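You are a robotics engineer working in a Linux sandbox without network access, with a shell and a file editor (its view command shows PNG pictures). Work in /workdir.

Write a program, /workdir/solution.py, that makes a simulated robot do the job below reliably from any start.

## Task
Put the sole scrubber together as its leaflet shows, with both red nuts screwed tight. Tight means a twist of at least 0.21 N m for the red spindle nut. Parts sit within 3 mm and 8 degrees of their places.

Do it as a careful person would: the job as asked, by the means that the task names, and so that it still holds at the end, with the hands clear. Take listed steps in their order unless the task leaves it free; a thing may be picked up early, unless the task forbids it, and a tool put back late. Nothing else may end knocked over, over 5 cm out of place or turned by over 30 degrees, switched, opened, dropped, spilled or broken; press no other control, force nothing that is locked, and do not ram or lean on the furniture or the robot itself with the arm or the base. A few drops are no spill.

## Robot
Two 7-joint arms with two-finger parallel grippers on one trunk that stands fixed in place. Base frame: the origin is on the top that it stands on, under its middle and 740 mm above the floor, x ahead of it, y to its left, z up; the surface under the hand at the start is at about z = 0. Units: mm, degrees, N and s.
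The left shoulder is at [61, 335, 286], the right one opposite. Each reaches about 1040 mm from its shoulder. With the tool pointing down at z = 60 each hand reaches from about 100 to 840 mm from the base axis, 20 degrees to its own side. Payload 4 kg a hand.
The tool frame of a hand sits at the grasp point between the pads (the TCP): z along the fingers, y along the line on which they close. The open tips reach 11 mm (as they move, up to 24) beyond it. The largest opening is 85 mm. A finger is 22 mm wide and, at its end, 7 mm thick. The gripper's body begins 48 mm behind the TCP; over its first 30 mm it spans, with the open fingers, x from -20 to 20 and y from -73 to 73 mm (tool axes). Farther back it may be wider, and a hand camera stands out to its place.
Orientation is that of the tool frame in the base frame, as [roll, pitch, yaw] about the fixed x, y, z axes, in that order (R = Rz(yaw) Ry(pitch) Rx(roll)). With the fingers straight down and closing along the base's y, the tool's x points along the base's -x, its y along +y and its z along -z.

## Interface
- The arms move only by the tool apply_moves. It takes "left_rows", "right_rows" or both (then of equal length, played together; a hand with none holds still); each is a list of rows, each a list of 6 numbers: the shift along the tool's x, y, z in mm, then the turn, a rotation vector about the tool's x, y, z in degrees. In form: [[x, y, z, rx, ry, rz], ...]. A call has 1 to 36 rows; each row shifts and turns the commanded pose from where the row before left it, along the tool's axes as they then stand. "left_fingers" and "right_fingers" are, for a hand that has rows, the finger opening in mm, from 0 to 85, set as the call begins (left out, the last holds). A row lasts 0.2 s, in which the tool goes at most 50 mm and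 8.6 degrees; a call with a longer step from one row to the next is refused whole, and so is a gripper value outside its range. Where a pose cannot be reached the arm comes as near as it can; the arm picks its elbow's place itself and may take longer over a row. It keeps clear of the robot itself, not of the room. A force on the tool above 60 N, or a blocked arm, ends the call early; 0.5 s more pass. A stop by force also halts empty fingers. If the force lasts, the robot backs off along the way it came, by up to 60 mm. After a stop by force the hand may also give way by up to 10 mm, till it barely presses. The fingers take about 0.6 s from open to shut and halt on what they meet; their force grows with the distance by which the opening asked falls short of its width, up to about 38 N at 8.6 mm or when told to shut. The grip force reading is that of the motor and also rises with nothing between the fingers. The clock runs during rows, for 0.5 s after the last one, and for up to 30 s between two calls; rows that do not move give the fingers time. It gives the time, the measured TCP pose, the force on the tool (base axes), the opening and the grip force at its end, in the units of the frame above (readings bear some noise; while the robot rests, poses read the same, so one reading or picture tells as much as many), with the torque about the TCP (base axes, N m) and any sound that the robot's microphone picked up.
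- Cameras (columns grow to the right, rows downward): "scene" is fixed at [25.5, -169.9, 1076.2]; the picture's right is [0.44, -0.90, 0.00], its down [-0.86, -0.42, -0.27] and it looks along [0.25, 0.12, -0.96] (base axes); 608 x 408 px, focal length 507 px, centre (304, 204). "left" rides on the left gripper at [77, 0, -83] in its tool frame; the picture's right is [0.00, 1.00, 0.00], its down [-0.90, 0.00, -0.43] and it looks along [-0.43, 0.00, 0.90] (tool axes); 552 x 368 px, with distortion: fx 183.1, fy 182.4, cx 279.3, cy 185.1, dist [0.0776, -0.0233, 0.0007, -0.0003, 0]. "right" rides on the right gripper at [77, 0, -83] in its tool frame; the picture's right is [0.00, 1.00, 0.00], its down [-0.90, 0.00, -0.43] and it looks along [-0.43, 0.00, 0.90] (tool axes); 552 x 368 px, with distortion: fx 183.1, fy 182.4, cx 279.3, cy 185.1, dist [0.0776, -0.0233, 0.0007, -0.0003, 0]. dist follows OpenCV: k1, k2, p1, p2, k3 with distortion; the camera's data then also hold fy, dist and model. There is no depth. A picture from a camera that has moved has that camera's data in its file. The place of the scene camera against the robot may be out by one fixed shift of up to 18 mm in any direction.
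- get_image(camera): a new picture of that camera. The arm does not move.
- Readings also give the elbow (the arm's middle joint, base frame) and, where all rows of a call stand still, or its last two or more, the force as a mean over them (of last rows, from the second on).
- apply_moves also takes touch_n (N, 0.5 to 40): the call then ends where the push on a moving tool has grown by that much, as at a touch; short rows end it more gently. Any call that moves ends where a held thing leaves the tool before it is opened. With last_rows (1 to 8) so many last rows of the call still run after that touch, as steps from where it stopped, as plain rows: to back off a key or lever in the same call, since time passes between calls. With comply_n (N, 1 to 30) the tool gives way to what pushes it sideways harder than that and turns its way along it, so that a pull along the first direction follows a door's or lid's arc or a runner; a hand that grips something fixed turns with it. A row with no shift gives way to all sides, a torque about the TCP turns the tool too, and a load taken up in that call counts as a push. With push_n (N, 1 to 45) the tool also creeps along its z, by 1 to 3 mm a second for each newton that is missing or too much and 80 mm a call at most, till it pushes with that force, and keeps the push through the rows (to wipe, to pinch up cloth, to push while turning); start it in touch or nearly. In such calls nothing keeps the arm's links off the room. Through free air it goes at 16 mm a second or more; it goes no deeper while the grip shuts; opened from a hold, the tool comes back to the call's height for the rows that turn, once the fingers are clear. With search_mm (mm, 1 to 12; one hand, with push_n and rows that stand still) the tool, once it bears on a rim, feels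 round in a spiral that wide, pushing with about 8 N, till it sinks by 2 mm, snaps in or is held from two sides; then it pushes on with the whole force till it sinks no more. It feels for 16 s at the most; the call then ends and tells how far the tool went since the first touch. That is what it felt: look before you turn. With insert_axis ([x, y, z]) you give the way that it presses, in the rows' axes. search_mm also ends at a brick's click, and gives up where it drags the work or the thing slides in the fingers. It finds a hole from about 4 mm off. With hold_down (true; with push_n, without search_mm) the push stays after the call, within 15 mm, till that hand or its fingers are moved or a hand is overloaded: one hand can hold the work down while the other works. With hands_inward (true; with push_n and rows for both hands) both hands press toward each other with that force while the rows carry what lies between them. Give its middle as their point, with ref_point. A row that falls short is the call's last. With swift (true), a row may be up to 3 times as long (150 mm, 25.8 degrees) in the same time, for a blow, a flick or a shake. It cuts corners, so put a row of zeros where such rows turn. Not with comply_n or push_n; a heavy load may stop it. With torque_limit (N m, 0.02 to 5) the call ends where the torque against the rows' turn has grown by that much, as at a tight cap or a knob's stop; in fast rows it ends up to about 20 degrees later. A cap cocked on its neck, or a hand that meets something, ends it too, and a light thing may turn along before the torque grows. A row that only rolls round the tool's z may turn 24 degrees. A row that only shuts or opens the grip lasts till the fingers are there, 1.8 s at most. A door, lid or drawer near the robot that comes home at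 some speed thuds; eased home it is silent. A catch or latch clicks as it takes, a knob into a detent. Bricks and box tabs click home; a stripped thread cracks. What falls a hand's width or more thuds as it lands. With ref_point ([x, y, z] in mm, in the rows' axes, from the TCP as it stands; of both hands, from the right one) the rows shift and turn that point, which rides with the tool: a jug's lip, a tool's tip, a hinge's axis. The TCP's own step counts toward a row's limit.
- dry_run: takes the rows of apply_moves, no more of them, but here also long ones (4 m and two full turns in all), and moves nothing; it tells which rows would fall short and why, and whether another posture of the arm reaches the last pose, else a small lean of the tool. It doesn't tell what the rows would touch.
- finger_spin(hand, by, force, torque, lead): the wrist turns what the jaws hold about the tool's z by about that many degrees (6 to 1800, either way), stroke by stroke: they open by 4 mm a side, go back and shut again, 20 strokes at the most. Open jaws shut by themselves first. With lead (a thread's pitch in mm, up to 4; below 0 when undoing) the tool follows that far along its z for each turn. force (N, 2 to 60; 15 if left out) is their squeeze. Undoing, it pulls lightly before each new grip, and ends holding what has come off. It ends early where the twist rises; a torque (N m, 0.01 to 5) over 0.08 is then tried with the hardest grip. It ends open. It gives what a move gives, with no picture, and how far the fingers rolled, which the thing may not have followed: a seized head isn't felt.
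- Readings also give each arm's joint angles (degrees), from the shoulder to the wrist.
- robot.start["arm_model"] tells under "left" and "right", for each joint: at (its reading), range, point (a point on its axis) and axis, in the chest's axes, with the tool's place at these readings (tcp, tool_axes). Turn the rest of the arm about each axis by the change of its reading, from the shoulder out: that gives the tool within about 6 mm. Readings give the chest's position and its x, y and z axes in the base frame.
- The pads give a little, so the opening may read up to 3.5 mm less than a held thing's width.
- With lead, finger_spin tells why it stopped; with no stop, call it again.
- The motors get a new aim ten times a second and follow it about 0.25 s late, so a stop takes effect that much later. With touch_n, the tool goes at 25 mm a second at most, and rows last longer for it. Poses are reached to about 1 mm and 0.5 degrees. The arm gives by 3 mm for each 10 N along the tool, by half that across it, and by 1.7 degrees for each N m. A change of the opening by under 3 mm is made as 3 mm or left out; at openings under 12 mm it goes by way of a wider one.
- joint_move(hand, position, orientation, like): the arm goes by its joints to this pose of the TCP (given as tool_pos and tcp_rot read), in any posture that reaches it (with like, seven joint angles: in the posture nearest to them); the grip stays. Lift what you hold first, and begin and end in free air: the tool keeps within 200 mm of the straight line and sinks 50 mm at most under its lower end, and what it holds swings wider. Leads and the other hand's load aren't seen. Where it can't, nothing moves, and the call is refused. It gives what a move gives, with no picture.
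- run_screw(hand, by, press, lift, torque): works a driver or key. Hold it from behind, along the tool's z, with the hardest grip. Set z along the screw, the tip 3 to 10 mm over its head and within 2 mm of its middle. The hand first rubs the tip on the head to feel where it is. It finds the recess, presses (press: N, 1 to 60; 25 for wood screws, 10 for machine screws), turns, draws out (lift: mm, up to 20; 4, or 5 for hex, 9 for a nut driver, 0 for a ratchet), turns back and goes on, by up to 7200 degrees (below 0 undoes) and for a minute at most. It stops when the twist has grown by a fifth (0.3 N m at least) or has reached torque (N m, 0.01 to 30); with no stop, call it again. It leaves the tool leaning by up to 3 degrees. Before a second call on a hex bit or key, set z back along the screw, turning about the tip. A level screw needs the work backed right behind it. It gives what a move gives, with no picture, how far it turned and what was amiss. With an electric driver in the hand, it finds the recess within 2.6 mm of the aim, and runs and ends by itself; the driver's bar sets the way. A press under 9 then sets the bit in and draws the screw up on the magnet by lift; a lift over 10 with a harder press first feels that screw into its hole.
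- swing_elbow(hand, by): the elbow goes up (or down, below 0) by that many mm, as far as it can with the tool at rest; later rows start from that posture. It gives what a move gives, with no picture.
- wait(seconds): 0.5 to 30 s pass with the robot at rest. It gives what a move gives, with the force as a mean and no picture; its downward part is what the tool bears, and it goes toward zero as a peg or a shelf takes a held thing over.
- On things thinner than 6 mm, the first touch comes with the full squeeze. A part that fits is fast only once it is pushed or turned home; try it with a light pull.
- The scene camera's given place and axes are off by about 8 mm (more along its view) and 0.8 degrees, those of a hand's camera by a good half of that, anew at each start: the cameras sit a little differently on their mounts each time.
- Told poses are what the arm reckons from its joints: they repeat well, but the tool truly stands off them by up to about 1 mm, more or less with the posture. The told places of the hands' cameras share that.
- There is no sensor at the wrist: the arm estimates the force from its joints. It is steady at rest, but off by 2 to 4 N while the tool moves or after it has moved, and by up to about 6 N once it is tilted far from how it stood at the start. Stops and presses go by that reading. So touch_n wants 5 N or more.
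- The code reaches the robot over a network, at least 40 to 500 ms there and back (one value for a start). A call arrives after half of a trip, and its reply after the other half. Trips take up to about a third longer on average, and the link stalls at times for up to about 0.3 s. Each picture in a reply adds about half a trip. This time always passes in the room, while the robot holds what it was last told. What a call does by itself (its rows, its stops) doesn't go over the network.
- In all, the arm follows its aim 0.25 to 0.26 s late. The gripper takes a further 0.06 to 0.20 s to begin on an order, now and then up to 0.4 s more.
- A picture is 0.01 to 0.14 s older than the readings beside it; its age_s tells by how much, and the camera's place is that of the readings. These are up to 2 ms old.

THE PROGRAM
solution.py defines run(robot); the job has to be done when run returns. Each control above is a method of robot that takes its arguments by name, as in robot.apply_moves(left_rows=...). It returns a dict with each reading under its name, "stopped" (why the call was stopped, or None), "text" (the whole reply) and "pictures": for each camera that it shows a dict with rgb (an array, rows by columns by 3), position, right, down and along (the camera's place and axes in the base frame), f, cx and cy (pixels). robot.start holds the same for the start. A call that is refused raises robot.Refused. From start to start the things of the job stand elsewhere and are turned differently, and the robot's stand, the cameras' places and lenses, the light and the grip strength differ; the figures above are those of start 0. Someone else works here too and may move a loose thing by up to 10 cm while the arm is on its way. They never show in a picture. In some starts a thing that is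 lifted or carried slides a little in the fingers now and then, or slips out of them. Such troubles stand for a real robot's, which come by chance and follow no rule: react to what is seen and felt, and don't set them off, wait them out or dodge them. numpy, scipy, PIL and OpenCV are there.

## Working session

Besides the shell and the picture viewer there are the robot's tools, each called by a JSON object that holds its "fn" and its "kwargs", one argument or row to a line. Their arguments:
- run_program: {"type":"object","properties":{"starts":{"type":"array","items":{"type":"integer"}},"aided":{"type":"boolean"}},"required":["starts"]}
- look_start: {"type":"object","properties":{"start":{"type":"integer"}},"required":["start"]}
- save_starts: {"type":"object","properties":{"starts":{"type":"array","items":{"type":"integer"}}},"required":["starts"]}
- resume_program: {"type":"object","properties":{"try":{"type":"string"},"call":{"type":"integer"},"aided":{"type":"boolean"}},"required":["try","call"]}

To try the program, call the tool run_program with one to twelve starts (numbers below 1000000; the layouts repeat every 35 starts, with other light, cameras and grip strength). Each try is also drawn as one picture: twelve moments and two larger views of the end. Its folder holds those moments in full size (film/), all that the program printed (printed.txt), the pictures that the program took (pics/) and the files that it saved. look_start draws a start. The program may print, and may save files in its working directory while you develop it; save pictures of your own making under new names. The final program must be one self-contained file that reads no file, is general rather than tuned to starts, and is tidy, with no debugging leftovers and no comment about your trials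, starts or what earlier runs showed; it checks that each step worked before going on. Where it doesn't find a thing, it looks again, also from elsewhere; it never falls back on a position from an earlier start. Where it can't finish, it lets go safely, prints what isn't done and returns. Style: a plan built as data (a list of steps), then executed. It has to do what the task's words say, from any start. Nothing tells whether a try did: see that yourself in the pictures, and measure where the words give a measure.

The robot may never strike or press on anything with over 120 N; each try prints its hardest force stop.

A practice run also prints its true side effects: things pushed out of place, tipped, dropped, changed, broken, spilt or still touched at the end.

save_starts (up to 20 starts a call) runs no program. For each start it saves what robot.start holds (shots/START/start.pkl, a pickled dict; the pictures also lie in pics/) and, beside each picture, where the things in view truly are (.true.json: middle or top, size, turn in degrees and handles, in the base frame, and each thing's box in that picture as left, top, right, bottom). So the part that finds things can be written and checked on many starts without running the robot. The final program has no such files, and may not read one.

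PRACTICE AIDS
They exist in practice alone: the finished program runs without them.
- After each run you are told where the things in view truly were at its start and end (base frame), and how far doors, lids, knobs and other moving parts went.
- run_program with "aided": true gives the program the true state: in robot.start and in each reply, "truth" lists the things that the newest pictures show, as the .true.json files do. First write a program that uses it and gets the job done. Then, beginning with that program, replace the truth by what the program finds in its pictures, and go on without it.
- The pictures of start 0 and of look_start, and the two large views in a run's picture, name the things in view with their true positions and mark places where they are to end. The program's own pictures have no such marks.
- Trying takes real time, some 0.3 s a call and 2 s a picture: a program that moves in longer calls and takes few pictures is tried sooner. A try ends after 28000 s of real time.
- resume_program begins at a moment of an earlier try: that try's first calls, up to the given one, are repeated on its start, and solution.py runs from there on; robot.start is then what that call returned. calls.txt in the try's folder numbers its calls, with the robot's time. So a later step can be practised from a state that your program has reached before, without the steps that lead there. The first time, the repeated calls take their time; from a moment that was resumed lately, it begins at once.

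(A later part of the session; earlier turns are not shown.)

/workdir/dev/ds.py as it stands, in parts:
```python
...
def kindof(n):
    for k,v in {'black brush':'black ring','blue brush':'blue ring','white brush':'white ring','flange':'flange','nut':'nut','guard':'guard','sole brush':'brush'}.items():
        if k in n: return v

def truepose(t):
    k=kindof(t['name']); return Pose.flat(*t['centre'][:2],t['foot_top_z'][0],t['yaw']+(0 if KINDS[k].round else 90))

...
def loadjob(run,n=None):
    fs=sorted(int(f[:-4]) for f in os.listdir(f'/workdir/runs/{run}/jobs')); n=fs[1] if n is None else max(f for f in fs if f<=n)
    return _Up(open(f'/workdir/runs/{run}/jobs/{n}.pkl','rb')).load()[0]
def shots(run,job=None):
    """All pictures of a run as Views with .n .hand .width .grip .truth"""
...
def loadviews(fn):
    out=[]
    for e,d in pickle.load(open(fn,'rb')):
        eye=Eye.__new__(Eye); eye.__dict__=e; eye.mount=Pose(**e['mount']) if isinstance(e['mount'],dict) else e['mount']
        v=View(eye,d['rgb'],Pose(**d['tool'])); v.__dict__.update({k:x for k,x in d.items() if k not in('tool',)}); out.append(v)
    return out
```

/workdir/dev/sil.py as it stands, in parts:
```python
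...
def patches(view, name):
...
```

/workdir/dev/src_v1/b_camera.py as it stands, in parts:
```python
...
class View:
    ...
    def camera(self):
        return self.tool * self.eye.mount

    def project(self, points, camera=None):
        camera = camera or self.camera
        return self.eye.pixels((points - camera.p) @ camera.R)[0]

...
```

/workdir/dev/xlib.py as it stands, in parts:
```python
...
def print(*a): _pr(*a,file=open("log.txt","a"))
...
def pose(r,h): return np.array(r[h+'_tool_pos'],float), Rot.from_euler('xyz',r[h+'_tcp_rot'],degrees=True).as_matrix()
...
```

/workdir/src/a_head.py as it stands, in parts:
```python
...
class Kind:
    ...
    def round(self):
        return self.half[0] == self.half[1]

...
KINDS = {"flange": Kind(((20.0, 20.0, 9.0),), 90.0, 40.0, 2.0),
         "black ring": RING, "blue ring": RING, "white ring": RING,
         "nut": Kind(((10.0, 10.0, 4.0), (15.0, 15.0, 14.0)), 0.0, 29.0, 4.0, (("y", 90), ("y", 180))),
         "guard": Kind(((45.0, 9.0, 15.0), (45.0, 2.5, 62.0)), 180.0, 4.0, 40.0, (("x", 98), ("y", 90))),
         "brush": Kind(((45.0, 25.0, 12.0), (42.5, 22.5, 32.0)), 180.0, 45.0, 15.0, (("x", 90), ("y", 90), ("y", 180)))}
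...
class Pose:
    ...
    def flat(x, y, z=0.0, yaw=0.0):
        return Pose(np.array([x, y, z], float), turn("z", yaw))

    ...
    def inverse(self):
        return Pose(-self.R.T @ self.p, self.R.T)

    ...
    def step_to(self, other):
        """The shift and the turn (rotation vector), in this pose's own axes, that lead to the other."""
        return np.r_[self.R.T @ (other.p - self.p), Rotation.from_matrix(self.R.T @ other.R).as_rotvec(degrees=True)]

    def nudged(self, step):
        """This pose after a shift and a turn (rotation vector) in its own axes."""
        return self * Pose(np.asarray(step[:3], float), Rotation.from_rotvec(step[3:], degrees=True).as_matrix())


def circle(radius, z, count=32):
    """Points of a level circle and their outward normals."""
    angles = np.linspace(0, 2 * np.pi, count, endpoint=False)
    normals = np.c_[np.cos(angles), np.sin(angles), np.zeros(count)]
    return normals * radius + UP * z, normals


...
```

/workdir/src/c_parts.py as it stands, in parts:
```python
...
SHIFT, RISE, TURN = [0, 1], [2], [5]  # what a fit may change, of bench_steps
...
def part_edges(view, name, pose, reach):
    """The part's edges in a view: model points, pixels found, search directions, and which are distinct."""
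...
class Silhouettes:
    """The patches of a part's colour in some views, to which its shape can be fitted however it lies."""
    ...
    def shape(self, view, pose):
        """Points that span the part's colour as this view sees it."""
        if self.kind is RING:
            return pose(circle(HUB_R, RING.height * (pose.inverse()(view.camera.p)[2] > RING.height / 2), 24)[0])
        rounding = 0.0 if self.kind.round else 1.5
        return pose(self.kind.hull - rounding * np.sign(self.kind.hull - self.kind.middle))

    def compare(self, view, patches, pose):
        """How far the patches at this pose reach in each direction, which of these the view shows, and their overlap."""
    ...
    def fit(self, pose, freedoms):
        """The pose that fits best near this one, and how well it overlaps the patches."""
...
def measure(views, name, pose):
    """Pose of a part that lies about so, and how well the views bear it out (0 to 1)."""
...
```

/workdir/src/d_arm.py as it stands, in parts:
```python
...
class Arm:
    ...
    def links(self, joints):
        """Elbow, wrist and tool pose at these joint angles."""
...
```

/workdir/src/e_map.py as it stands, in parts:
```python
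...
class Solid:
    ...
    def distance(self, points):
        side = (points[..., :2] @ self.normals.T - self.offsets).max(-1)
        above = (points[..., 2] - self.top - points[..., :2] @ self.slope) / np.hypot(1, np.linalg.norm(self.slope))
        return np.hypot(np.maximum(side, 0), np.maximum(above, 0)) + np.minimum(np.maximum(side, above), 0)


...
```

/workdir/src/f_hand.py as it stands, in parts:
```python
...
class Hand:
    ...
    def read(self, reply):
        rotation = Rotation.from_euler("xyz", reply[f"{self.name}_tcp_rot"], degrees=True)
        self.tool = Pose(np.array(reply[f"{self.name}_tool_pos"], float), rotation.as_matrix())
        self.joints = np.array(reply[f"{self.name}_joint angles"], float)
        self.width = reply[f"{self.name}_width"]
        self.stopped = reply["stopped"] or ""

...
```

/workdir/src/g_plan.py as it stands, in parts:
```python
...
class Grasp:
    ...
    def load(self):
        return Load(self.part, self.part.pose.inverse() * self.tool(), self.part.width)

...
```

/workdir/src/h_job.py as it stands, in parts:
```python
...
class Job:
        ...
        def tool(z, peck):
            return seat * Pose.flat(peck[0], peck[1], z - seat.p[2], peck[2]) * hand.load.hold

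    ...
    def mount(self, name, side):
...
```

```bash
cd /workdir; grep -nE 'blocked|leant|==|pick|found|search|SETBACK|held|set_down' runs/027_start48/log.txt | awk -F: '$1>160 && $1<181' | cut -c1-330; python dev/calls.py 027_start48 604 616 | cut -c1-250; python - <<'E'
import pickle
f=open('/workdir/runs/027_start48/rec.pkl','rb')
for n in range(616): name,kw,r=pickle.load(f)
print(r['text'][:1700])
E
```

```text
161:#588 set_down
162:#591 t=1301.8 apply_moves STOP stopped in row 2 (right hand): the arm was blocked (upper arm on something outside); the commanded pose is now the measured one ['the right upper arm leant on something, up to 67 N']
163:!! #591 t=1301.8 SETBACK in set_down: the tool did not arrive: stopped in row 2 (right hand): the arm was blocked (upper arm on something outside); the commanded pose is now the measured one
164:#592 set_down
165:#595 t=1307.3 apply_moves STOP stopped in row 2 (right hand): the arm was blocked (upper arm on something outside); the commanded pose is now the measured one ['the right upper arm leant on something, up to 66 N']
166:!! #595 t=1307.3 SETBACK in set_down: the tool did not arrive: stopped in row 2 (right hand): the arm was blocked (upper arm on something outside); the commanded pose is now the measured one
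167:#596 set_down
168:#599 t=1312.6 apply_moves STOP stopped in row 1 (right hand): the arm was blocked; the commanded pose is now the measured one ['the right upper arm leant on something, up to 56 N']
169:!! #599 t=1312.6 SETBACK in set_down: the tool did not arrive: stopped in row 1 (right hand): the arm was blocked; the commanded pose is now the measured one
170:#600 set_down
171:#603 t=1318.4 apply_moves STOP stopped in row 2 (right hand): the arm was blocked (upper arm on something outside); the commanded pose is now the measured one ['the right upper arm leant on something, up to 62 N']
172:!! #603 t=1318.4 SETBACK in set_down: the tool did not arrive: stopped in row 2 (right hand): the arm was blocked (upper arm on something outside); the commanded pose is now the measured one
173:#604 set_down
174:#607 t=1324.4 apply_moves STOP stopped in row 2 (right hand): the arm was blocked (upper arm on something outside); the commanded pose is now the measured one ['the right upper arm leant on something, up to 64 N']
175:!! #607 t=1324.4 SETBACK in set_down: the tool did not arrive: stopped in row 2 (right hand): the arm was blocked (upper arm on something outside); the commanded pose is now the measured one
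176:#608 set_down
177:#611 t=1330.0 apply_moves STOP stopped in row 2 (right hand): the arm was blocked (upper arm on something outside); the commanded pose is now the measured one ['the right upper arm leant on something, up to 28 N']
178:!! #611 t=1330.0 SETBACK in set_down: the tool did not arrive: stopped in row 2 (right hand): the arm was blocked (upper arm on something outside); the commanded pose is now the measured one
179:#612 set_down
180:#615 t=1335.7 apply_moves STOP stopped in row 2 (right hand): the arm was blocked (upper arm on something outside); the commanded pose is now the measured one ['the right upper arm leant on something, up to 55 N']
604 t=1320.2 apply r 2 {'touch_n': 20} p [ 213.9 -173.1  172.1] r [ 137.  -41. -178.] w 29.2 g 20.5 F [ 2.1  0.3 -1. ]   
605 t=1321.5 joint r   p [ 213.8 -173.1  172. ] r [ 137.  -41. -178.] w 29.2 g 20.4 F [ 1.8  0.5 -1.1] q [ -10.   32.   -1.  132.  -38.   69. -154.]  
606 dry_run every row is in reach
607 t=1324.4 apply r 5 {'touch_n': 10} p [ 214.3 -172.1  147.5] r [ 137.  -40. -178.] w 29.2 g 20.4 F [2.7 0.4 0.3]  stopped in row 2 (right hand): the arm was blocked (upper arm on somet 
608 t=1326.0 apply r 1 {'touch_n': 20} p [ 213.5 -172.9  171.8] r [ 137.  -41. -178.] w 29.2 g 20.6 F [ 1.8  1.1 -1. ]   
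609 t=1327.2 joint r   p [ 213.4 -172.9  171.5] r [ 137.  -41. -178.] w 29.2 g 21.0 F [ 1.4  0.8 -0.8] q [  -9.   32.    0.  132.  -38.   69. -154.]  
610 dry_run every row is in reach
611 t=1330.0 apply r 5 {'touch_n': 10} p [ 212.6 -171.7  147. ] r [ 137.  -41. -178.] w 29.2 g 20.9 F [ 0.9  0.7 -2.4]  stopped in row 2 (right hand): the arm was blocked (upper arm on somet 
612 t=1331.6 apply r 1 {'touch_n': 20} p [ 213.9 -173.4  172.2] r [ 137.  -41. -178.] w 29.2 g 20.4 F [ 1.  -0.2 -0.9]   
613 t=1332.8 joint r   p [ 213.4 -173.1  171.8] r [ 137.  -41. -179.] w 29.2 g 20.4 F [ 1.  -0.1 -0.7] q [ -10.   32.   -1.  132.  -38.   69. -154.]  
614 dry_run every row is in reach
615 t=1335.7 apply r 5 {'touch_n': 10} p [ 214.1 -172.1  146.3] r [ 137.  -40. -179.] w 29.2 g 20.9 F [ 2.   1.4 -1. ]  stopped in row 2 (right hand): the arm was blocked (upper arm on somet 
616 t=1337.3 apply r 1 {'touch_n': 20} p [ 213.1 -172.9  172.6] r [ 137.  -41. -178.] w 29.2 g 20.7 F [ 1.9  1.3 -1.5]   
clock: 1335.7
left_tool_pos: [448.5, 330.2, 1026.4]
left_tcp_rot: [-79.9, 0.1, -89.9]
left_force: [-2.1, 3.6, 5.9]
left_ft_torque: [0.1, 0.82, -0.2]
left_width: 0.0
left_grasp_force: 15.5
left_joint angles: [2.9, -10.1, 1.5, 40.2, 1.8, 49.8, 89.5]
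left_elbow: [-14.1, 339.0, 700.1]
right_tool_pos: [214.1, -172.1, 146.3]
right_tcp_rot: [137.2, -40.3, -178.6]
right_force: [2.0, 1.4, -1.0]
right_ft_torque: [0.1, 0.22, 0.35]
right_width: 29.2
right_grasp_force: 20.9
right_joint angles: [-5.1, 35.6, 5.6, 132.7, -41.3, 66.8, -147.6]
right_elbow: [304.1, -357.0, 626.9]
right joints allow a turn about the tool's z of: [70.0, -360.0]
the right upper arm leant on something, up to 55 N
chest position: [-0.1, -0.0, 285.7]
chest axes: [[1.0, 0.0, 0.0], [0.0, 1.0, 0.0], [0.0, 0.0, 1.0]]
hardest press of base, trunk or arm so far: 67 N
stops so far: 17
stopped in row 2 (right hand): the arm was blocked (upper arm on something outside); the commanded pose is now the measured one
```

View /workdir/runs/027_start48/film.png

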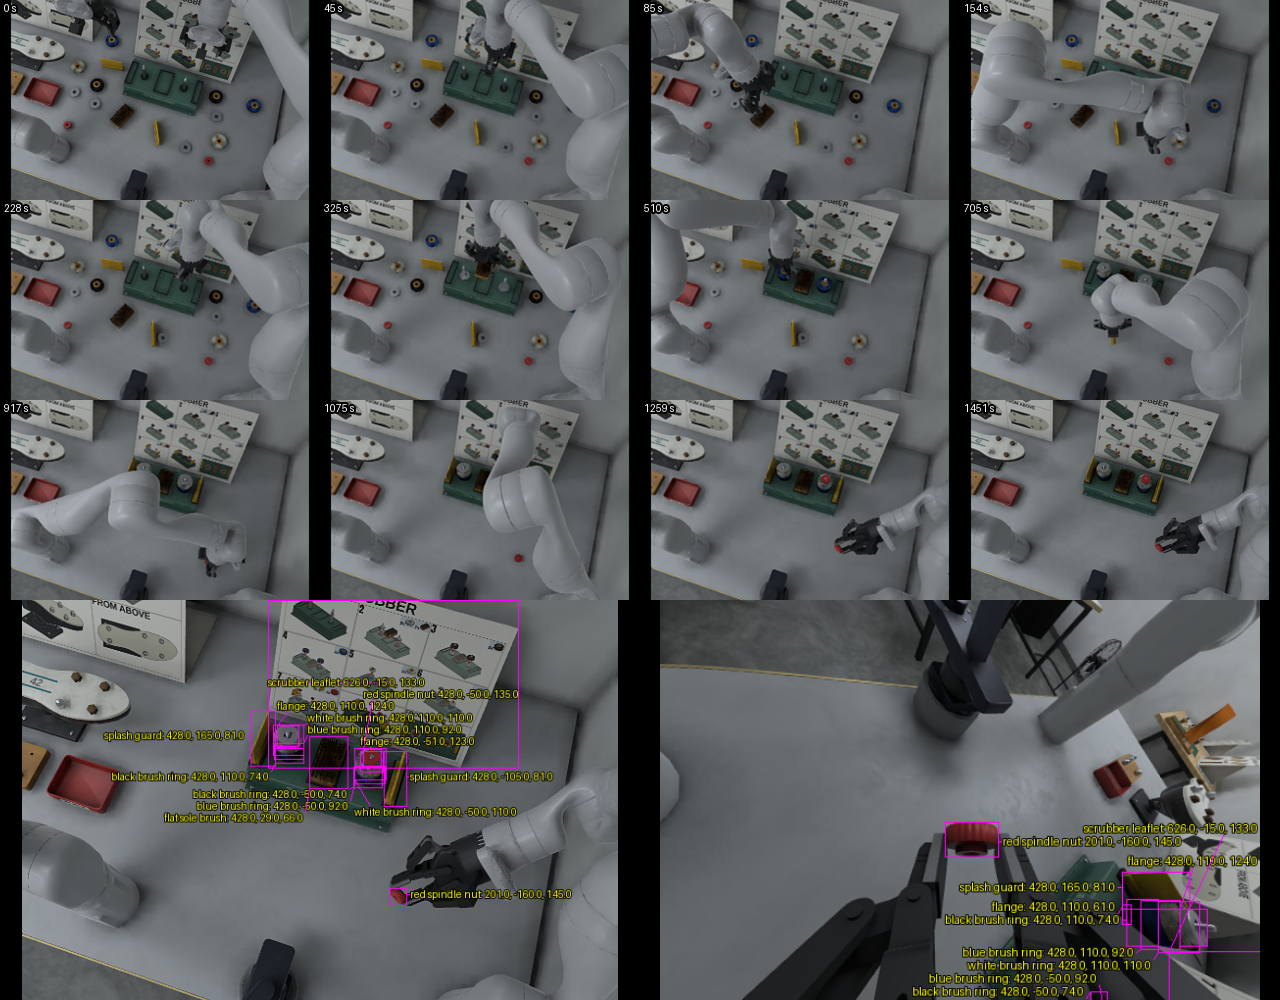

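```bash
cd /workdir; cat > dev/jq.py <<'E'
import sys,pickle,numpy as np,glob
np.set_printoptions(precision=0,suppress=True,linewidth=220)
Q=[];B=[]
for d in sys.argv[1:]:
    f=open(d+'/rec.pkl','rb'); n=0
    while True:
        try: name,kw,r=pickle.load(f)
        except EOFError: break
        if n==0 and not Q: print(np.array(r['arm_model']['right']['range']).T)
        if isinstance(r,dict) and 'left_joint angles' in r:
            h=kw.get('hand') or ('left' if 'left_rows' in kw else 'right')
            row=(d[5:],n,h,np.array(r[h+'_joint angles']),np.array(r[h+'_elbow']),np.array(r[h+'_tool_pos']))
            (B if 'leant' in r['text'] or 'blocked' in r['text'] else Q).append(row)
        n+=1
seen=set()
for b in B:
    if (b[0],b[1]//25) not in seen: print('B',*b); seen.add((b[0],b[1]//25))
Q.sort(key=lambda r:-r[3][3]); seen=set()
for q in Q:
    if q[0] not in seen and len(seen)<12: print('ok',*q); seen.add(q[0])
E
python dev/jq.py runs/021_* runs/027_*
```

```text
[[-175. -126. -175.    2. -175. -117. -175.]
 [ 175.  126.  175.  145.  175.  117.  175.]]
B 021_start5 251 right [-16.  69. -85. 143. -79. -48. -47.] [ 433. -447.  442.] [261. -57.  69.]
B 027_start48 550 right [  -4.   38.    6.  133.  -42.   66. -146.] [ 315. -355.  619.] [ 214. -172.  138.]
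B 027_start48 578 right [  -5.   36.    6.  133.  -42.   67. -147.] [ 308. -356.  625.] [ 214. -172.  143.]
B 027_start48 603 right [  -4.   37.    6.  133.  -42.   66. -146.] [ 311. -355.  622.] [ 214. -172.  140.]
B 027_start48 627 right [  -5.   36.    6.  133.  -41.   67. -147.] [ 306. -356.  626.] [ 214. -172.  146.]
B 027_start48 653 right [  -5.   35.    5.  132.  -41.   68. -149.] [ 299. -357.  631.] [ 214. -172.  152.]
B 027_start48 677 right [  -4.   38.    6.  133.  -42.   66. -145.] [ 319. -355.  617.] [ 214. -172.  134.]
ok 021_start5 250 right [-14.  70. -86. 145. -74. -55. -72.] [ 440. -436.  434.] [270. -63.  65.]
ok 027_start18 417 left [ -7. -15.   1. 141.  -0.  54. -53.] [-51. 323. 692.] [205. 346. 200.]
ok 027_start10 129 right [ 51. -15.   2. 140.   1.  54. -49.] [  -4. -417.  693.] [ 158. -218.  200.]
ok 021_start16 340 right [ 41.  27. -12. 140. -13.  30. 154.] [ 207. -210.  661.] [ 120. -159.   67.]
ok 027_start7 102 right [ 52. -14.   2. 140.   0.  54. -50.] [   1. -414.  694.] [ 158. -214.  200.]
ok 021_start15 201 right [  9. -14.   1. 140.   0.  54. -99.] [ -37. -351.  695.] [ 212. -306.  200.]
ok 021_start8 295 right [-46.  40.   5. 140.  25.  29.   6.] [ 242. -529.  609.] [  90. -487.   27.]
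ok 027_start11 369 right [ 15.  23.  -0. 138.   0.  18.  46.] [ 222. -291.  672.] [ 315. -256.   65.]
ok 021_start48 451 right [ 31. -11.   2. 138.   1.  53.  90.] [  -4. -374.  699.] [ 212. -246.  200.]
ok 027_start3 398 right [ 17.  25.  -4. 136.  -7.  28. 156.] [ 230. -283.  668.] [ 269. -226.   66.]
ok 021_start12 141 left [ 40.  -8.  -3. 136.  -0.  52. -43.] [ 19. 372. 703.] [197. 199. 200.]
ok 027_start48 433 right [ 41.  -8.   1. 136.   0.  52.  80.] [  22. -370.  703.] [ 209. -206.  200.]
```

```bash
cd /workdir; cat > /tmp/t.py <<'E'
exec(open('dev/ds.py').read())
for run,q in (('021_start5',[-16,69,-85,143,-79,-48,-47]),('027_start48',[-4,38,6,133,-42,66,-146])):
    job=loadjob(run); h=job.hands[0]; e,w,t=h.arm.links(np.array(q,float))
    print(run,'elbow',e,'wrist',w,'tool',t.p,t.R[:,2],'lens',h.arm.upper,h.arm.fore,h.arm.hand)
    for s in job.bench.others: print('  ',s.corners.min(0).round(),s.corners.max(0).round(),round(s.top),s.slope,'d',s.distance(np.array([e,w])).round())
E
python /tmp/t.py; grep -nE 'blocked|leant|==|pick|found|search|SETBACK|held|set_down' runs/027_start48/log.txt | awk -F: '$1>118 && $1<140' | cut -c1-230; ls runs/027_start48/film runs/027_start48/pics | head -20
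```

```text
021_start5 elbow [ 437.52 -438.38  436.5 ] wrist [ 269.77 -194.13  331.08] tool [265.74 -47.96  58.3 ] [-0.01  0.47 -0.88] lens 420.78640662454853 314.50146263570855 309.50027463638867
   [188. 356.] [336. 676.] 44 [0. 0.] d [900. 622.]
   [316. 356.] [444. 576.] 140 [0. 0.] d [850. 584.]
   [526. 320.] [748. 536.] -709 [ 1.37 -0.02] d [829. 656.]
   [ 532. -245.] [710. 204.] -904 [ 1.7  -0.01] d [359. 473.]
   [536. 576.] [580. 676.] 80 [0. 0.] d [1077.  812.]
   [  703. -2000.] [2703. 2000.] 3000 [0. 0.] d [266. 433.]
   [-2000. -2495.] [2000. -495.] 3000 [0. 0.] d [ 57. 301.]
027_start48 elbow [ 318.29 -348.08  617.32] wrist [ 364.71 -375.43  307.43] tool [ 206.59 -170.4   137.87] [-0.51  0.66 -0.55] lens 420.8255352050476 314.5366176757879 309.50008077543697
   [192. 400.] [348. 676.] 50 [0. 0.] d [940. 822.]
   [316. 408.] [440. 584.] 140 [0. 0.] d [896. 803.]
   [ 521. -242.] [723. 208.] -799 [ 1.53 -0.02] d [543. 334.]
   [520. 372.] [608. 588.] 86 [0. 0.] d [896. 781.]
   [  700. -2000.] [2700. 2000.] 3000 [0. 0.] d [382. 335.]
   [-2000. -2443.] [2000. -443.] 3000 [0. 0.] d [95. 68.]
128:== #536 t=1201.2 mount nut 1
129:pick right [ 194. -180.   14.] yaw 150 lean -40 gap 28.9
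130:  held #544 [ 192.72 -179.1 ] -61.4 w 29.2 in tool [ 1.81 -0.   15.13] truth ([194.0, -180.0, 7.0], -11.0, 180)
131:#547 set_down
132:#550 t=1241.0 apply_moves STOP stopped in row 2 (right hand): the arm was blocked (upper arm on something outside); the commanded pose is now the measured one ['the right upper arm leant on something, up to 69 N']
133:!! #550 t=1241.0 SETBACK in set_down: the tool did not arrive: stopped in row 2 (right hand): the arm was blocked (upper arm on something outside); the commanded pose is now the measured one
134:#551 set_down
135:#554 t=1247.1 apply_moves STOP stopped in row 2 (right hand): the arm was blocked (upper arm on something outside); the commanded pose is now the measured one ['the right upper arm leant on something, up to 61 N']
136:!! #554 t=1247.1 SETBACK in set_down: the tool did not arrive: stopped in row 2 (right hand): the arm was blocked (upper arm on something outside); the commanded pose is now the measured one
137:#555 set_down
138:#558 t=1252.7 apply_moves STOP stopped in row 2 (right hand): the arm was blocked (upper arm on something outside); the commanded pose is now the measured one ['the right upper arm leant on something, up to 64 N']
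139:!! #558 t=1252.7 SETBACK in set_down: the tool did not arrive: stopped in row 2 (right hand): the arm was blocked (upper arm on something outside); the commanded pose is now the measured one
runs/027_start48/film:
00_0s.png
01_45s.png
02_85s.png
03_154s.png
04_228s.png
05_325s.png
06_510s.png
07_705s.png
08_917s.png
09_1075s.png
10_1259s.png
11_1451s.png

runs/027_start48/pics:
000_left.json
000_left.png
000_right.json
000_right.png
000_scene.json
```

```bash
cd /workdir; for s in 2 3 11; do echo "-- $s"; grep -A9 'mount brush' runs/027_start$s/log.txt | grep -E 'pick|held|in:|SETB' | cut -c1-200; grep survey runs/027_start$s/log.txt | cut -c1-150; done; python dev/calls.py 027_start2 106 140 brush | cut -c1-200 | awk 'NR%2==0' | sed 's/stopped in.*amount//; s/stopped in[^[]*//'
```

```text
-- 2
pick left [247. -96.   0.] yaw 167 lean 0 gap 30.1
  held #117 [249.86 -96.39] 167.4 w 45.1 in tool [ 0.25  0.   37.7 ] truth ([247.0, -95.0, 16.0], 77.0, 0)
  in: calls 31 foot 50.3 seat [377.9   29.92  50.  ] 180 truth ([378.0, 30.0, 66.0], 90.0, 0)
pick left [ 413. -267.    0.] yaw 120 lean 0 gap 46.1
  held #164 [ 413.27 -266.39] -35.9 w 54.8 in tool [-0.29  0.   24.3 ] truth ([414.0, -267.0, 9.0], 55.0, 0)
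#167 t=395.0 apply_moves STOP stopped in row 3 (left hand): the held thing left the tool; the commanded pose is now the measured one ['heard: thud']
!! #167 t=395.0 SETBACK in pick: the black ring has slipped out of the fingers
survey {'right': (array([377.94,  29.51,   0.  ]), np.float64(-0.05)), 'left': (array([377.9 ,  29.92,   0.  ]), np.float64(-0.07))} missing [] solids
-- 3
pick left [177.  12.   0.] yaw 114 lean 0 gap 46.2
  held #162 [175.84  10.62] 114.3 w 44.8 in tool [ 0.38 -0.   37.7 ] truth ([176.0, 11.0, 16.0], 24.0, 0)
#165 t=377.0 apply_moves STOP stopped in row 4 (left hand): the held thing left the tool; the commanded pose is now the measured one ['heard: thud']
!! #165 t=377.0 SETBACK in pick: the brush has slipped out of the fingers
pick right [176.  10.   0.] yaw 295 lean 0 gap 46.1
  held #189 [176.67   9.33] -65.7 w 45.2 in tool [-0.12  0.   37.4 ] truth ([176.0, 11.0, 16.0], 25.0, 0)
  in: calls 3 foot 49.7 seat [428.05 -21.75  50.  ] 180 truth ([428.0, -20.0, 66.0], -90.0, 0)
pick right [193. 121.   0.] yaw 250 lean 0 gap 46.1
  held #208 [193.67 120.69] 4.5 w 54.7 in tool [ 0.63  0.   23.9 ] truth ([193.0, 122.0, 9.0], -175.0, 0)
survey {'right': (array([428.05, -21.75,   0.  ]), np.float64(-0.29)), 'left': (array([427.74, -20.61,   0.  ]), np.float64(-0.14))} missing [] solids
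-- 11
pick right [295. -32.   0.] yaw 178 lean 0 gap 34.7
  held #134 [293.75 -30.95] -2.4 w 44.8 in tool [ 0.38  0.   37.9 ] truth ([297.0, -31.0, 16.0], -92.0, 0)
  in: calls 31 foot 49.8 seat [428.07 -20.21  50.  ] 0 truth ([429.0, -20.0, 66.0], -90.0, 0)
pick right [180. 191.   0.] yaw 260 lean 0 gap 46.1
  held #181 [180.3  189.94] -8.9 w 54.8 in tool [ 0.28  0.   24.  ] truth ([180.0, 190.0, 9.0], -99.0, 0)
  in: calls 3 foot 75.4 seat [ 428.04 -100.21   65.  ] -90 truth ([428.0, -100.0, 74.0], -180.0, 0)
survey {'right': (array([428.07, -20.21,   0.  ]), np.float64(-0.01)), 'left': (array([428.51, -19.2 ,   0.  ]), np.float64(0.11))} missing [] solids 
107 t=273.9 apply l 1 {'left_fingers': 50.7} p [377.9 109.3 101.1] r [-180.   -0.    7.] w 51.2 g 0.0 F [ 0.7 -1.6  1.1]   [([326.0, 242.0, 9.0], -3.0, 0)]
109 image left [([326.0, 242.0, 9.0], -3.0, 0)]
111 dry_run every row is in reach
113 t=287.9 apply l 3 {'touch_n': 12, 'left_fingers': 61.0} p [247.5 -95.5 111.9] r [-180.    0.  -13.] w 61.1 g 0.1 F [ 0.1 -1.3 -0.3]   [([247.0, -96.0, 16.0], 77.0, 0)]
115 image left [([247.0, -96.0, 16.0], 77.0, 0)]
117 t=295.8 apply l 1 {'left_fingers': 0.0} p [249.6 -96.4  37.7] r [-180.    0.  -13.] w 45.1 g 34.4 F [-0.1 -1.2  1. ]   [([247.0, -95.0, 16.0], 77.0, 0)]
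119 t=299.5 apply l 2 {'touch_n': 20} p [231.3 -78.8  72.5] r [-180.   -0.  -13.] w 45.1 g 35.0 F [ 1.4 -0.4 -0.3]   [([228.0, -78.0, 51.0], 77.0, 0)]
121 t=307.2 joint l   p [378.1  30.2 218.2] r [-180.    0.   -0.] w 45.1 g 33.7 F [ 0.2 -1.1 -1.7] q [ 43.  22.  -0.  96.   0.  62. -43.]  [([375.0, 30.0, 197.0], 89.0, 0)]
123 t=312.8 apply l 4 {'touch_n': 12} p [378.2  30.  107.1] r [180.   0.  -0.] w 45.1 g 34.2 F [0.1 0.1 0.7]   [([375.0, 30.0, 85.0], 89.0, 0)]
125 t=318.1 apply l 1 {'touch_n': 15} p [377.1  30.9  97.4] r [180.   0.  -0.] w 45.1 g 34.4 F [-0.9  0.4 -0.9]   [([374.0, 31.0, 76.0], 89.0, 0)]
127 t=321.2 apply l 1 {'touch_n': 15} p [378.3  30.3  97.5] r [180.   0.  -0.] w 45.1 g 34.6 F [ 0.2  0.3 -1.1]   [([375.0, 30.0, 76.0], 89.0, 0)]
129 t=324.4 apply l 1 {'touch_n': 15} p [377.3  29.6  97.5] r [-180.    0.   -0.] w 45.1 g 35.1 F [ 0.   0.5 -1.6]   [([374.0, 30.0, 76.0], 89.0, 0)]
131 t=327.7 apply l 1 {'touch_n': 15} p [378.6  31.9  97.4] r [180.   0.  -0.] w 45.1 g 34.5 F [ 0.3 -0.3 -1.3]   [([375.0, 32.0, 76.0], 89.0, 0)]
133 t=330.8 apply l 1 {'touch_n': 15} p [375.9  30.   97.8] r [-180.    0.   -0.] w 45.1 g 34.2 F [ 0.9 -0.8 -1.5]   [([373.0, 30.0, 76.0], 89.0, 0)]
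135 t=334.0 apply l 1 {'touch_n': 15} p [379.6  30.4  97.4] r [180.   0.  -0.] w 45.1 g 34.7 F [-1.3 -1.1 -1. ]   [([377.0, 30.0, 76.0], 89.0, 0)]
137 t=337.1 apply l 1 {'touch_n': 15} p [376.5  29.8  97.5] r [-180.    0.   -0.] w 45.1 g 34.9 F [ 0.5 -1.2 -1.4]   [([374.0, 30.0, 76.0], 89.0, 0)]
139 t=340.3 apply l 1 {'touch_n': 15} p [378.7  30.1  97.4] r [180.   0.  -0.] w 45.1 g 34.6 F [-0.5 -1.  -1.9]   [([376.0, 30.0, 76.0], 89.0, 0)]
```

```bash
cd /workdir; cat > /tmp/t.py <<'E'
exec(open('dev/ds.py').read())
for d in sorted(glob.glob('runs/02[17]_start*')):
    job=loadjob(d[5:]); W=[s for s in job.bench.others if s.top>2000]
    print(d[5:],[(round(float(s.corners[:,1][np.abs(s.corners[:,1]).argmin()])),min((round(float(s.distance(p.pose.p))),p.name) for p in job.bench.parts if p.pose)) for s in W[1:]])
E
python /tmp/t.py
```

```text
021_start0 [(-491, (121, 'blue ring'))]
021_start12 [(-491, (76, 'blue ring'))]
021_start15 [(-491, (95, 'guard'))]
021_start16 [(-443, (81, 'blue ring'))]
021_start3 [(-495, (124, 'black ring'))]
021_start39 [(-491, (89, 'white ring'))]
021_start48 [(-443, (107, 'blue ring'))]
021_start49 [(-495, (93, 'black ring'))]
021_start5 [(-495, (78, 'nut'))]
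021_start6 [(-495, (79, 'blue ring'))]
021_start8 [(-647, (163, 'flange'))]
021_start9 [(-543, (112, 'nut'))]
027_start1 [(-491, (89, 'white ring'))]
027_start10 [(-491, (60, 'white ring'))]
027_start11 [(-491, (86, 'blue ring'))]
027_start14 [(-491, (90, 'black ring'))]
027_start17 [(-543, (89, 'flange'))]
027_start18 [(-543, (80, 'flange'))]
027_start2 [(-443, (118, 'flange'))]
027_start3 [(-495, (125, 'black ring'))]
027_start4 [(-495, (94, 'white ring'))]
027_start48 [(-443, (107, 'blue ring'))]
027_start5 [(-491, (74, 'nut'))]
027_start7 [(-591, (144, 'nut'))]
```

```bash
cd /workdir; cat > dev/t_gb.py <<'E'
exec(open('dev/ds.py').read())
out=[]
for d in sorted(glob.glob('runs/027_start*')+glob.glob('runs/021_start*')):
    run=d[5:]; job,V=shots(run)
    for v in V:
        v.run=run
        if v.n<60: continue
        if any(kindof(t['name']) in('guard','brush') and t['foot_top_z'][0]<1 and t['tilt']<3 and np.hypot(*(v.tool.p-t['centre'])[:2])<70 for t in v.truth): 
            v.prior=[(p.name,p.pose.p,p.pose.R) for p in job.bench.parts if p.pose and p.name in('guard','brush')]; out.append(v)
pickle.dump([(dict(v.eye.__dict__,mount=v.eye.mount.__dict__),{k:(x.__dict__ if k=='tool' else x) for k,x in v.__dict__.items() if k!='eye'}) for v in out],open('dev/gb2.pkl','wb')); print(len(out))
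E
python dev/t_gb.py; cat > dev/t_s6.py <<'E'
exec(open('dev/ds.py').read())
V=loadviews('dev/gb2.pkl'); rng=np.random.default_rng(0); R={}
for v in V:
    if v.grip>10: continue
    for t in v.truth:
        k=kindof(t['name'])
        if k not in('guard','brush') or np.hypot(*(v.tool.p-t['centre'])[:2])>60 or t['foot_top_z'][0]>1 or t['tilt']>3: continue
        T=truepose(t); T.p[2]=0
        if (T.inverse()(v.camera.p))[0]<0: T=T*Pose.flat(0,0,0,180)
        if abs((T.inverse()(v.camera.p))[1])>40: continue
        h=v.tool.p[2]-(64 if k=='guard' else 37); tag='close' if h<80 else 'gate'
        P,ov=measure([v],k,T.nudged([rng.uniform(-2,2),rng.uniform(-1,1),0,0,0,rng.uniform(-1,1)]))
        S,_=Silhouettes([v],k).fit(T,SHIFT+TURN)
        R.setdefault((k,tag),[]).append([*T.step_to(P)[[0,1,5]],ov,T.step_to(S)[0]])
        pr=min((T.inverse()(p) for n,p,_ in v.prior if n==k),key=np.linalg.norm)
        if tag=='close' and np.linalg.norm(pr)<6: R.setdefault((k,'survey'),[]).append([*pr[:2],0,0,0])
        if abs(T.step_to(P)[0])>1.7 or ov<0.7: print(v.run,v.n,k,tag,np.array(R[k,tag][-1]))
for k in sorted(R): a=np.array(R[k]); print(k,len(a),'  med',np.median(a,0),'  sd ',a.std(0))
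E
python dev/t_s6.py
```

```text
224
021_start3 359 guard close [-1.86 -1.7  -0.68  0.86 -1.45]
027_start11 132 brush close [-3.25 -0.78 -0.58  0.89  0.47]
027_start18 389 guard gate [42.86  1.22  0.9   0.47 40.74]
027_start18 408 guard gate [-0.02  3.32  7.25  0.43  0.66]
027_start2 115 brush close [ 2.89 -0.2   0.62  0.91  2.89]
('brush', 'close') 30   med [ 0.22 -0.03 -0.03  0.9   1.9 ]   sd  [0.97 0.71 0.52 0.02 0.96]
('brush', 'gate') 51   med [-0.21  0.11 -0.08  0.9   1.8 ]   sd  [0.61 0.84 0.45 0.01 0.73]
('brush', 'survey') 23   med [-0.04 -0.01  0.    0.    0.  ]   sd  [0.6  0.67 0.   0.   0.  ]
('guard', 'close') 53   med [-0.5  -0.1  -0.16  0.86  0.17]   sd  [0.65 0.64 0.55 0.03 0.68]
('guard', 'gate') 60   med [-0.06  0.   -0.26  0.86  0.49]   sd  [5.55 0.88 1.14 0.08 5.22]
('guard', 'survey') 46   med [-0.07 -0.27  0.    0.    0.  ]   sd  [0.65 0.69 0.   0.   0.  ]
```

```bash
cd /workdir; cat dev/multi.py; cat > /tmp/t.py <<'E'
exec(open('dev/ds.py').read())
V=loadviews('dev/gb2.pkl'); tiles=[]
for run,n,k in (('027_start11',132,'brush'),('027_start2',115,'brush'),('027_start18',389,'guard'),('027_start18',408,'guard')):
    v=next(v for v in V if v.run==run and v.n==n)
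    t=min((t for t in v.truth if kindof(t['name'])==k),key=lambda t:np.linalg.norm(v.tool.p-t['centre'])); T=truepose(t); T.p[2]=0
    c=v.project(T(KINDS[k].middle)); x0,y0=int(c[0])-80,max(int(c[1])-80,0); S=4
    im=cv2.resize(v.rgb[y0:y0+160,x0:x0+160],None,fx=S,fy=S,interpolation=cv2.INTER_CUBIC).copy()
    im=np.clip(im*1.6,0,255).astype(np.uint8)
    pts,found,across,dist=part_edges(v,k,T,2.0)
    for p,f,d in zip(v.project(T(pts)),found,dist):
        cv2.circle(im,tuple(((p-[x0,y0]+.5)*S).astype(int).tolist()),1,(0,255,0),-1); cv2.circle(im,tuple(((f-[x0,y0]+.5)*S).astype(int).tolist()),2,(255,0,0) if d else (0,0,255),-1)
    tiles.append(im)
cv2.imwrite('viz/p.png',np.vstack([np.hstack(tiles[:2]),np.hstack(tiles[2:])])[...,::-1])
E
python /tmp/t.py
```

```text
import sys,pickle,numpy as np,cv2
# usage: multi.py cols scale x0 y0 x1 y1 run:call ...
cols=int(sys.argv[1]); scale=float(sys.argv[2]); x0,y0,x1,y1=map(int,sys.argv[3:7]); L=[]
cache={}
for a in sys.argv[7:]:
    d,c=a.split(':')
    if d not in cache:
        f=open(f'/workdir/runs/{d}/rec.pkl','rb'); cache[d]=[]
        while True:
            try: cache[d].append(pickle.load(f))
            except EOFError: break
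    n=int(c)
    while cache[d][n][0]!='get_image': n+=1
    name,kw,r=cache[d][n]
    im=cv2.imdecode(r['pictures'][kw['camera']]['rgb'],1)[y0:y1,x0:x1,::-1].copy(); im=cv2.resize(im,None,fx=scale,fy=scale,interpolation=cv2.INTER_CUBIC)
    cv2.putText(im,f'{d[4:]} {n}',(4,16),0,0.5,(0,255,255),1); L.append(im)
while len(L)%cols: L.append(np.zeros_like(L[0]))
cv2.imwrite('/workdir/viz/p.png',np.vstack([np.hstack(L[i:i+cols]) for i in range(0,len(L),cols)]))
```

View /workdir/viz/p.png

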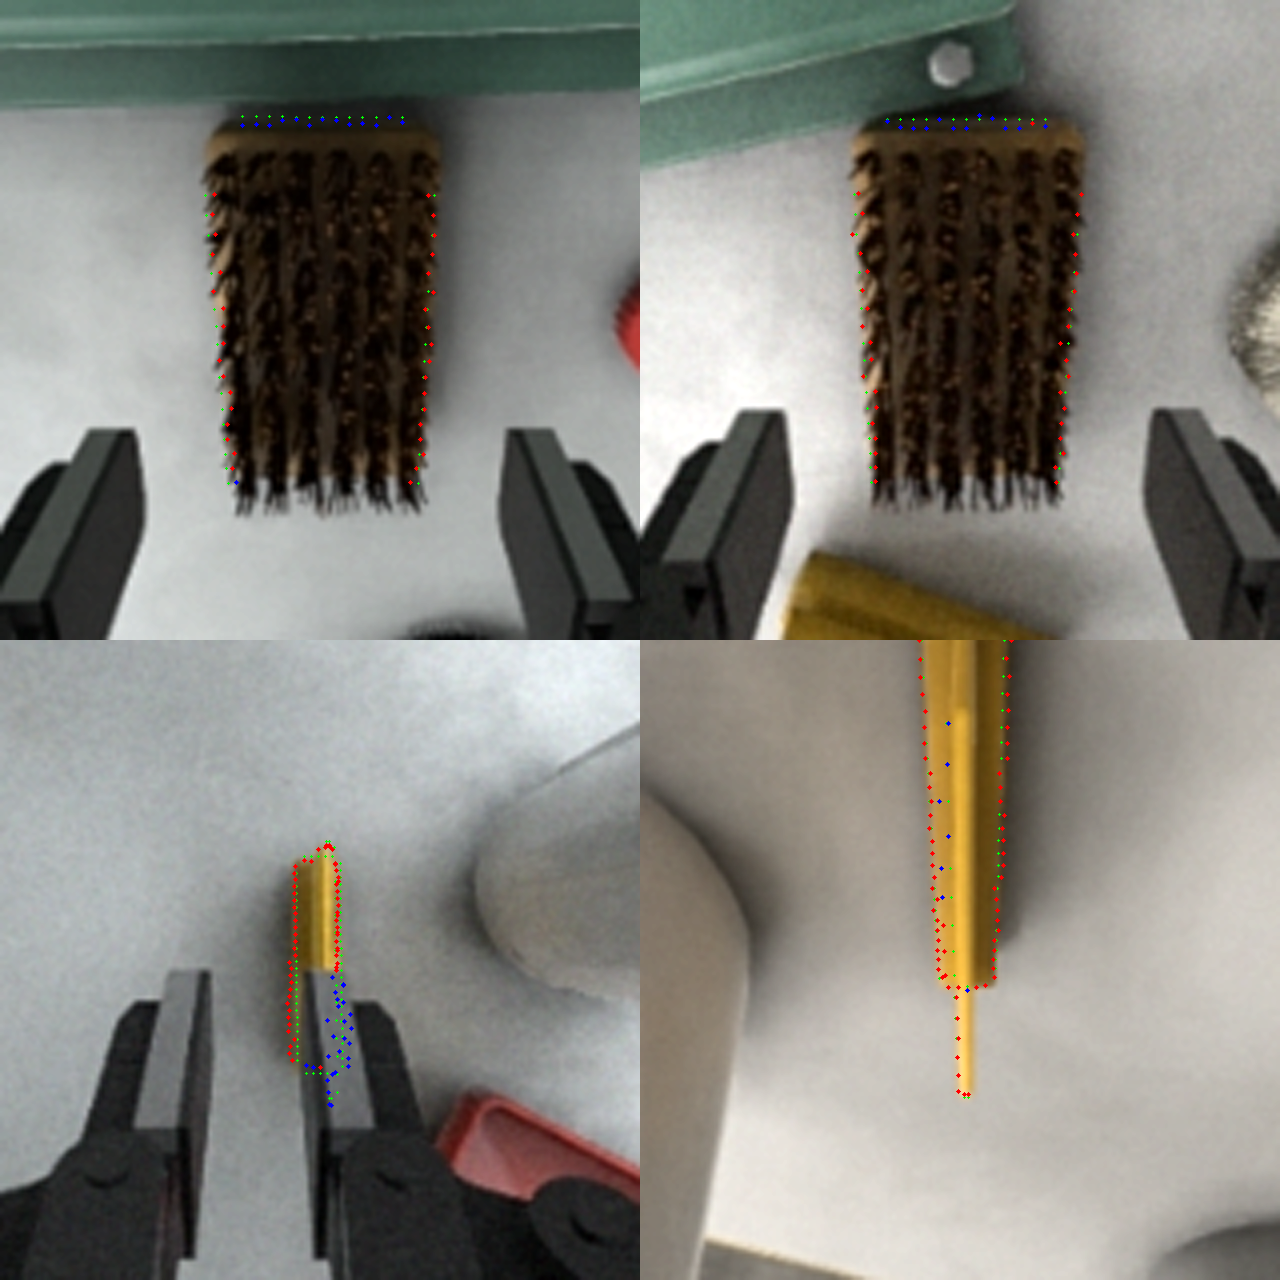

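```bash
cd /workdir; cat > /tmp/t.py <<'E'
exec(open('dev/ds.py').read())
V=loadviews('dev/gb2.pkl')
v=next(v for v in V if v.run=='027_start18' and v.n==408); k='guard'
t=min((t for t in v.truth if kindof(t['name'])==k),key=lambda t:np.linalg.norm(v.tool.p-t['centre'])); T=truepose(t); T.p[2]=0
S=Silhouettes([v],k); m=(S.masks[0]>0).astype(np.uint8)*255
im=v.rgb.copy(); cv2.polylines(im,[cv2.convexHull(v.project(S.shape(v,T)).astype(np.int32))],True,(0,255,0))
print(v.tool.p,v.tool.R[:,2],v.eye.white,np.median(v.rgb.reshape(-1,3),0),S.compare(v,S.patches[0],T)[2],S.fit(T,SHIFT+TURN)[1])
cv2.imwrite('viz/p.png',np.hstack([im,np.dstack([m]*3)])[...,::-1])
E
python /tmp/t.py; grep -nE 'pick|search|found|!!' runs/027_start18/log.txt | sed -n '22,40p' | cut -c1-160
```

```text
[152.5 246.3 215.7] [-0.57 -0.29 -0.77] [107. 103.  98.] [111. 107. 102.] 0.7129821421217005 0.4359912646214563
81:!! #389 t=924.4 SETBACK in pick: the guard was not seen where it lay
83:#389 search guard [144.52 242.13   0.  ]
86:#404  found (array([144.18, 241.99,  31.  ]), array([0., 0., 1.]), array([0.89, 0.45, 0.  ])) truth ([144.0, 242.0, 31.0], -63.0, 0)
87:pick left [144. 242.   0.] yaw 207 lean -40 gap 25.3
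89:!! #408 t=960.4 SETBACK in pick: the guard was not seen where it lay
91:#408 search guard [144.18 241.99   0.  ]
93:#418  found (array([144.26, 242.27,  31.  ]), array([0., 0., 1.]), array([0.89, 0.45, 0.  ])) truth ([144.0, 242.0, 31.0], -63.0, 0)
94:pick right [144. 242.   0.] yaw 207 lean -30 gap 19.7
100:pick right [144.  27.   0.] yaw 260 lean 0 gap 16.2
108:!! #477 t=1110.7 SETBACK in stroke: the tool did not arrive: it fell short
117:!! #511 t=1179.0 SETBACK in stroke: the tool did not arrive: it fell short
122:!! #529 t=1217.3 SETBACK in stroke: the tool did not arrive: it fell short
132:pick left [ 213. -385.    0.] yaw 100 lean 10 gap 28.5
137:!! #578 t=1305.3 SETBACK in travel: the nut has slipped out of the fingers
139:#578 search nut [ 239.74 -383.27  177.94]
141:#592  found (array([ 257.39, -367.57,    7.  ]), array([0., 0., 1.]), array([-1.,  0.,  0.])) truth ([258.0, -367.0, 7.0], 119.0, 0)
142:pick right [ 257. -368.    0.] yaw 170 lean -20 gap 43.5
```

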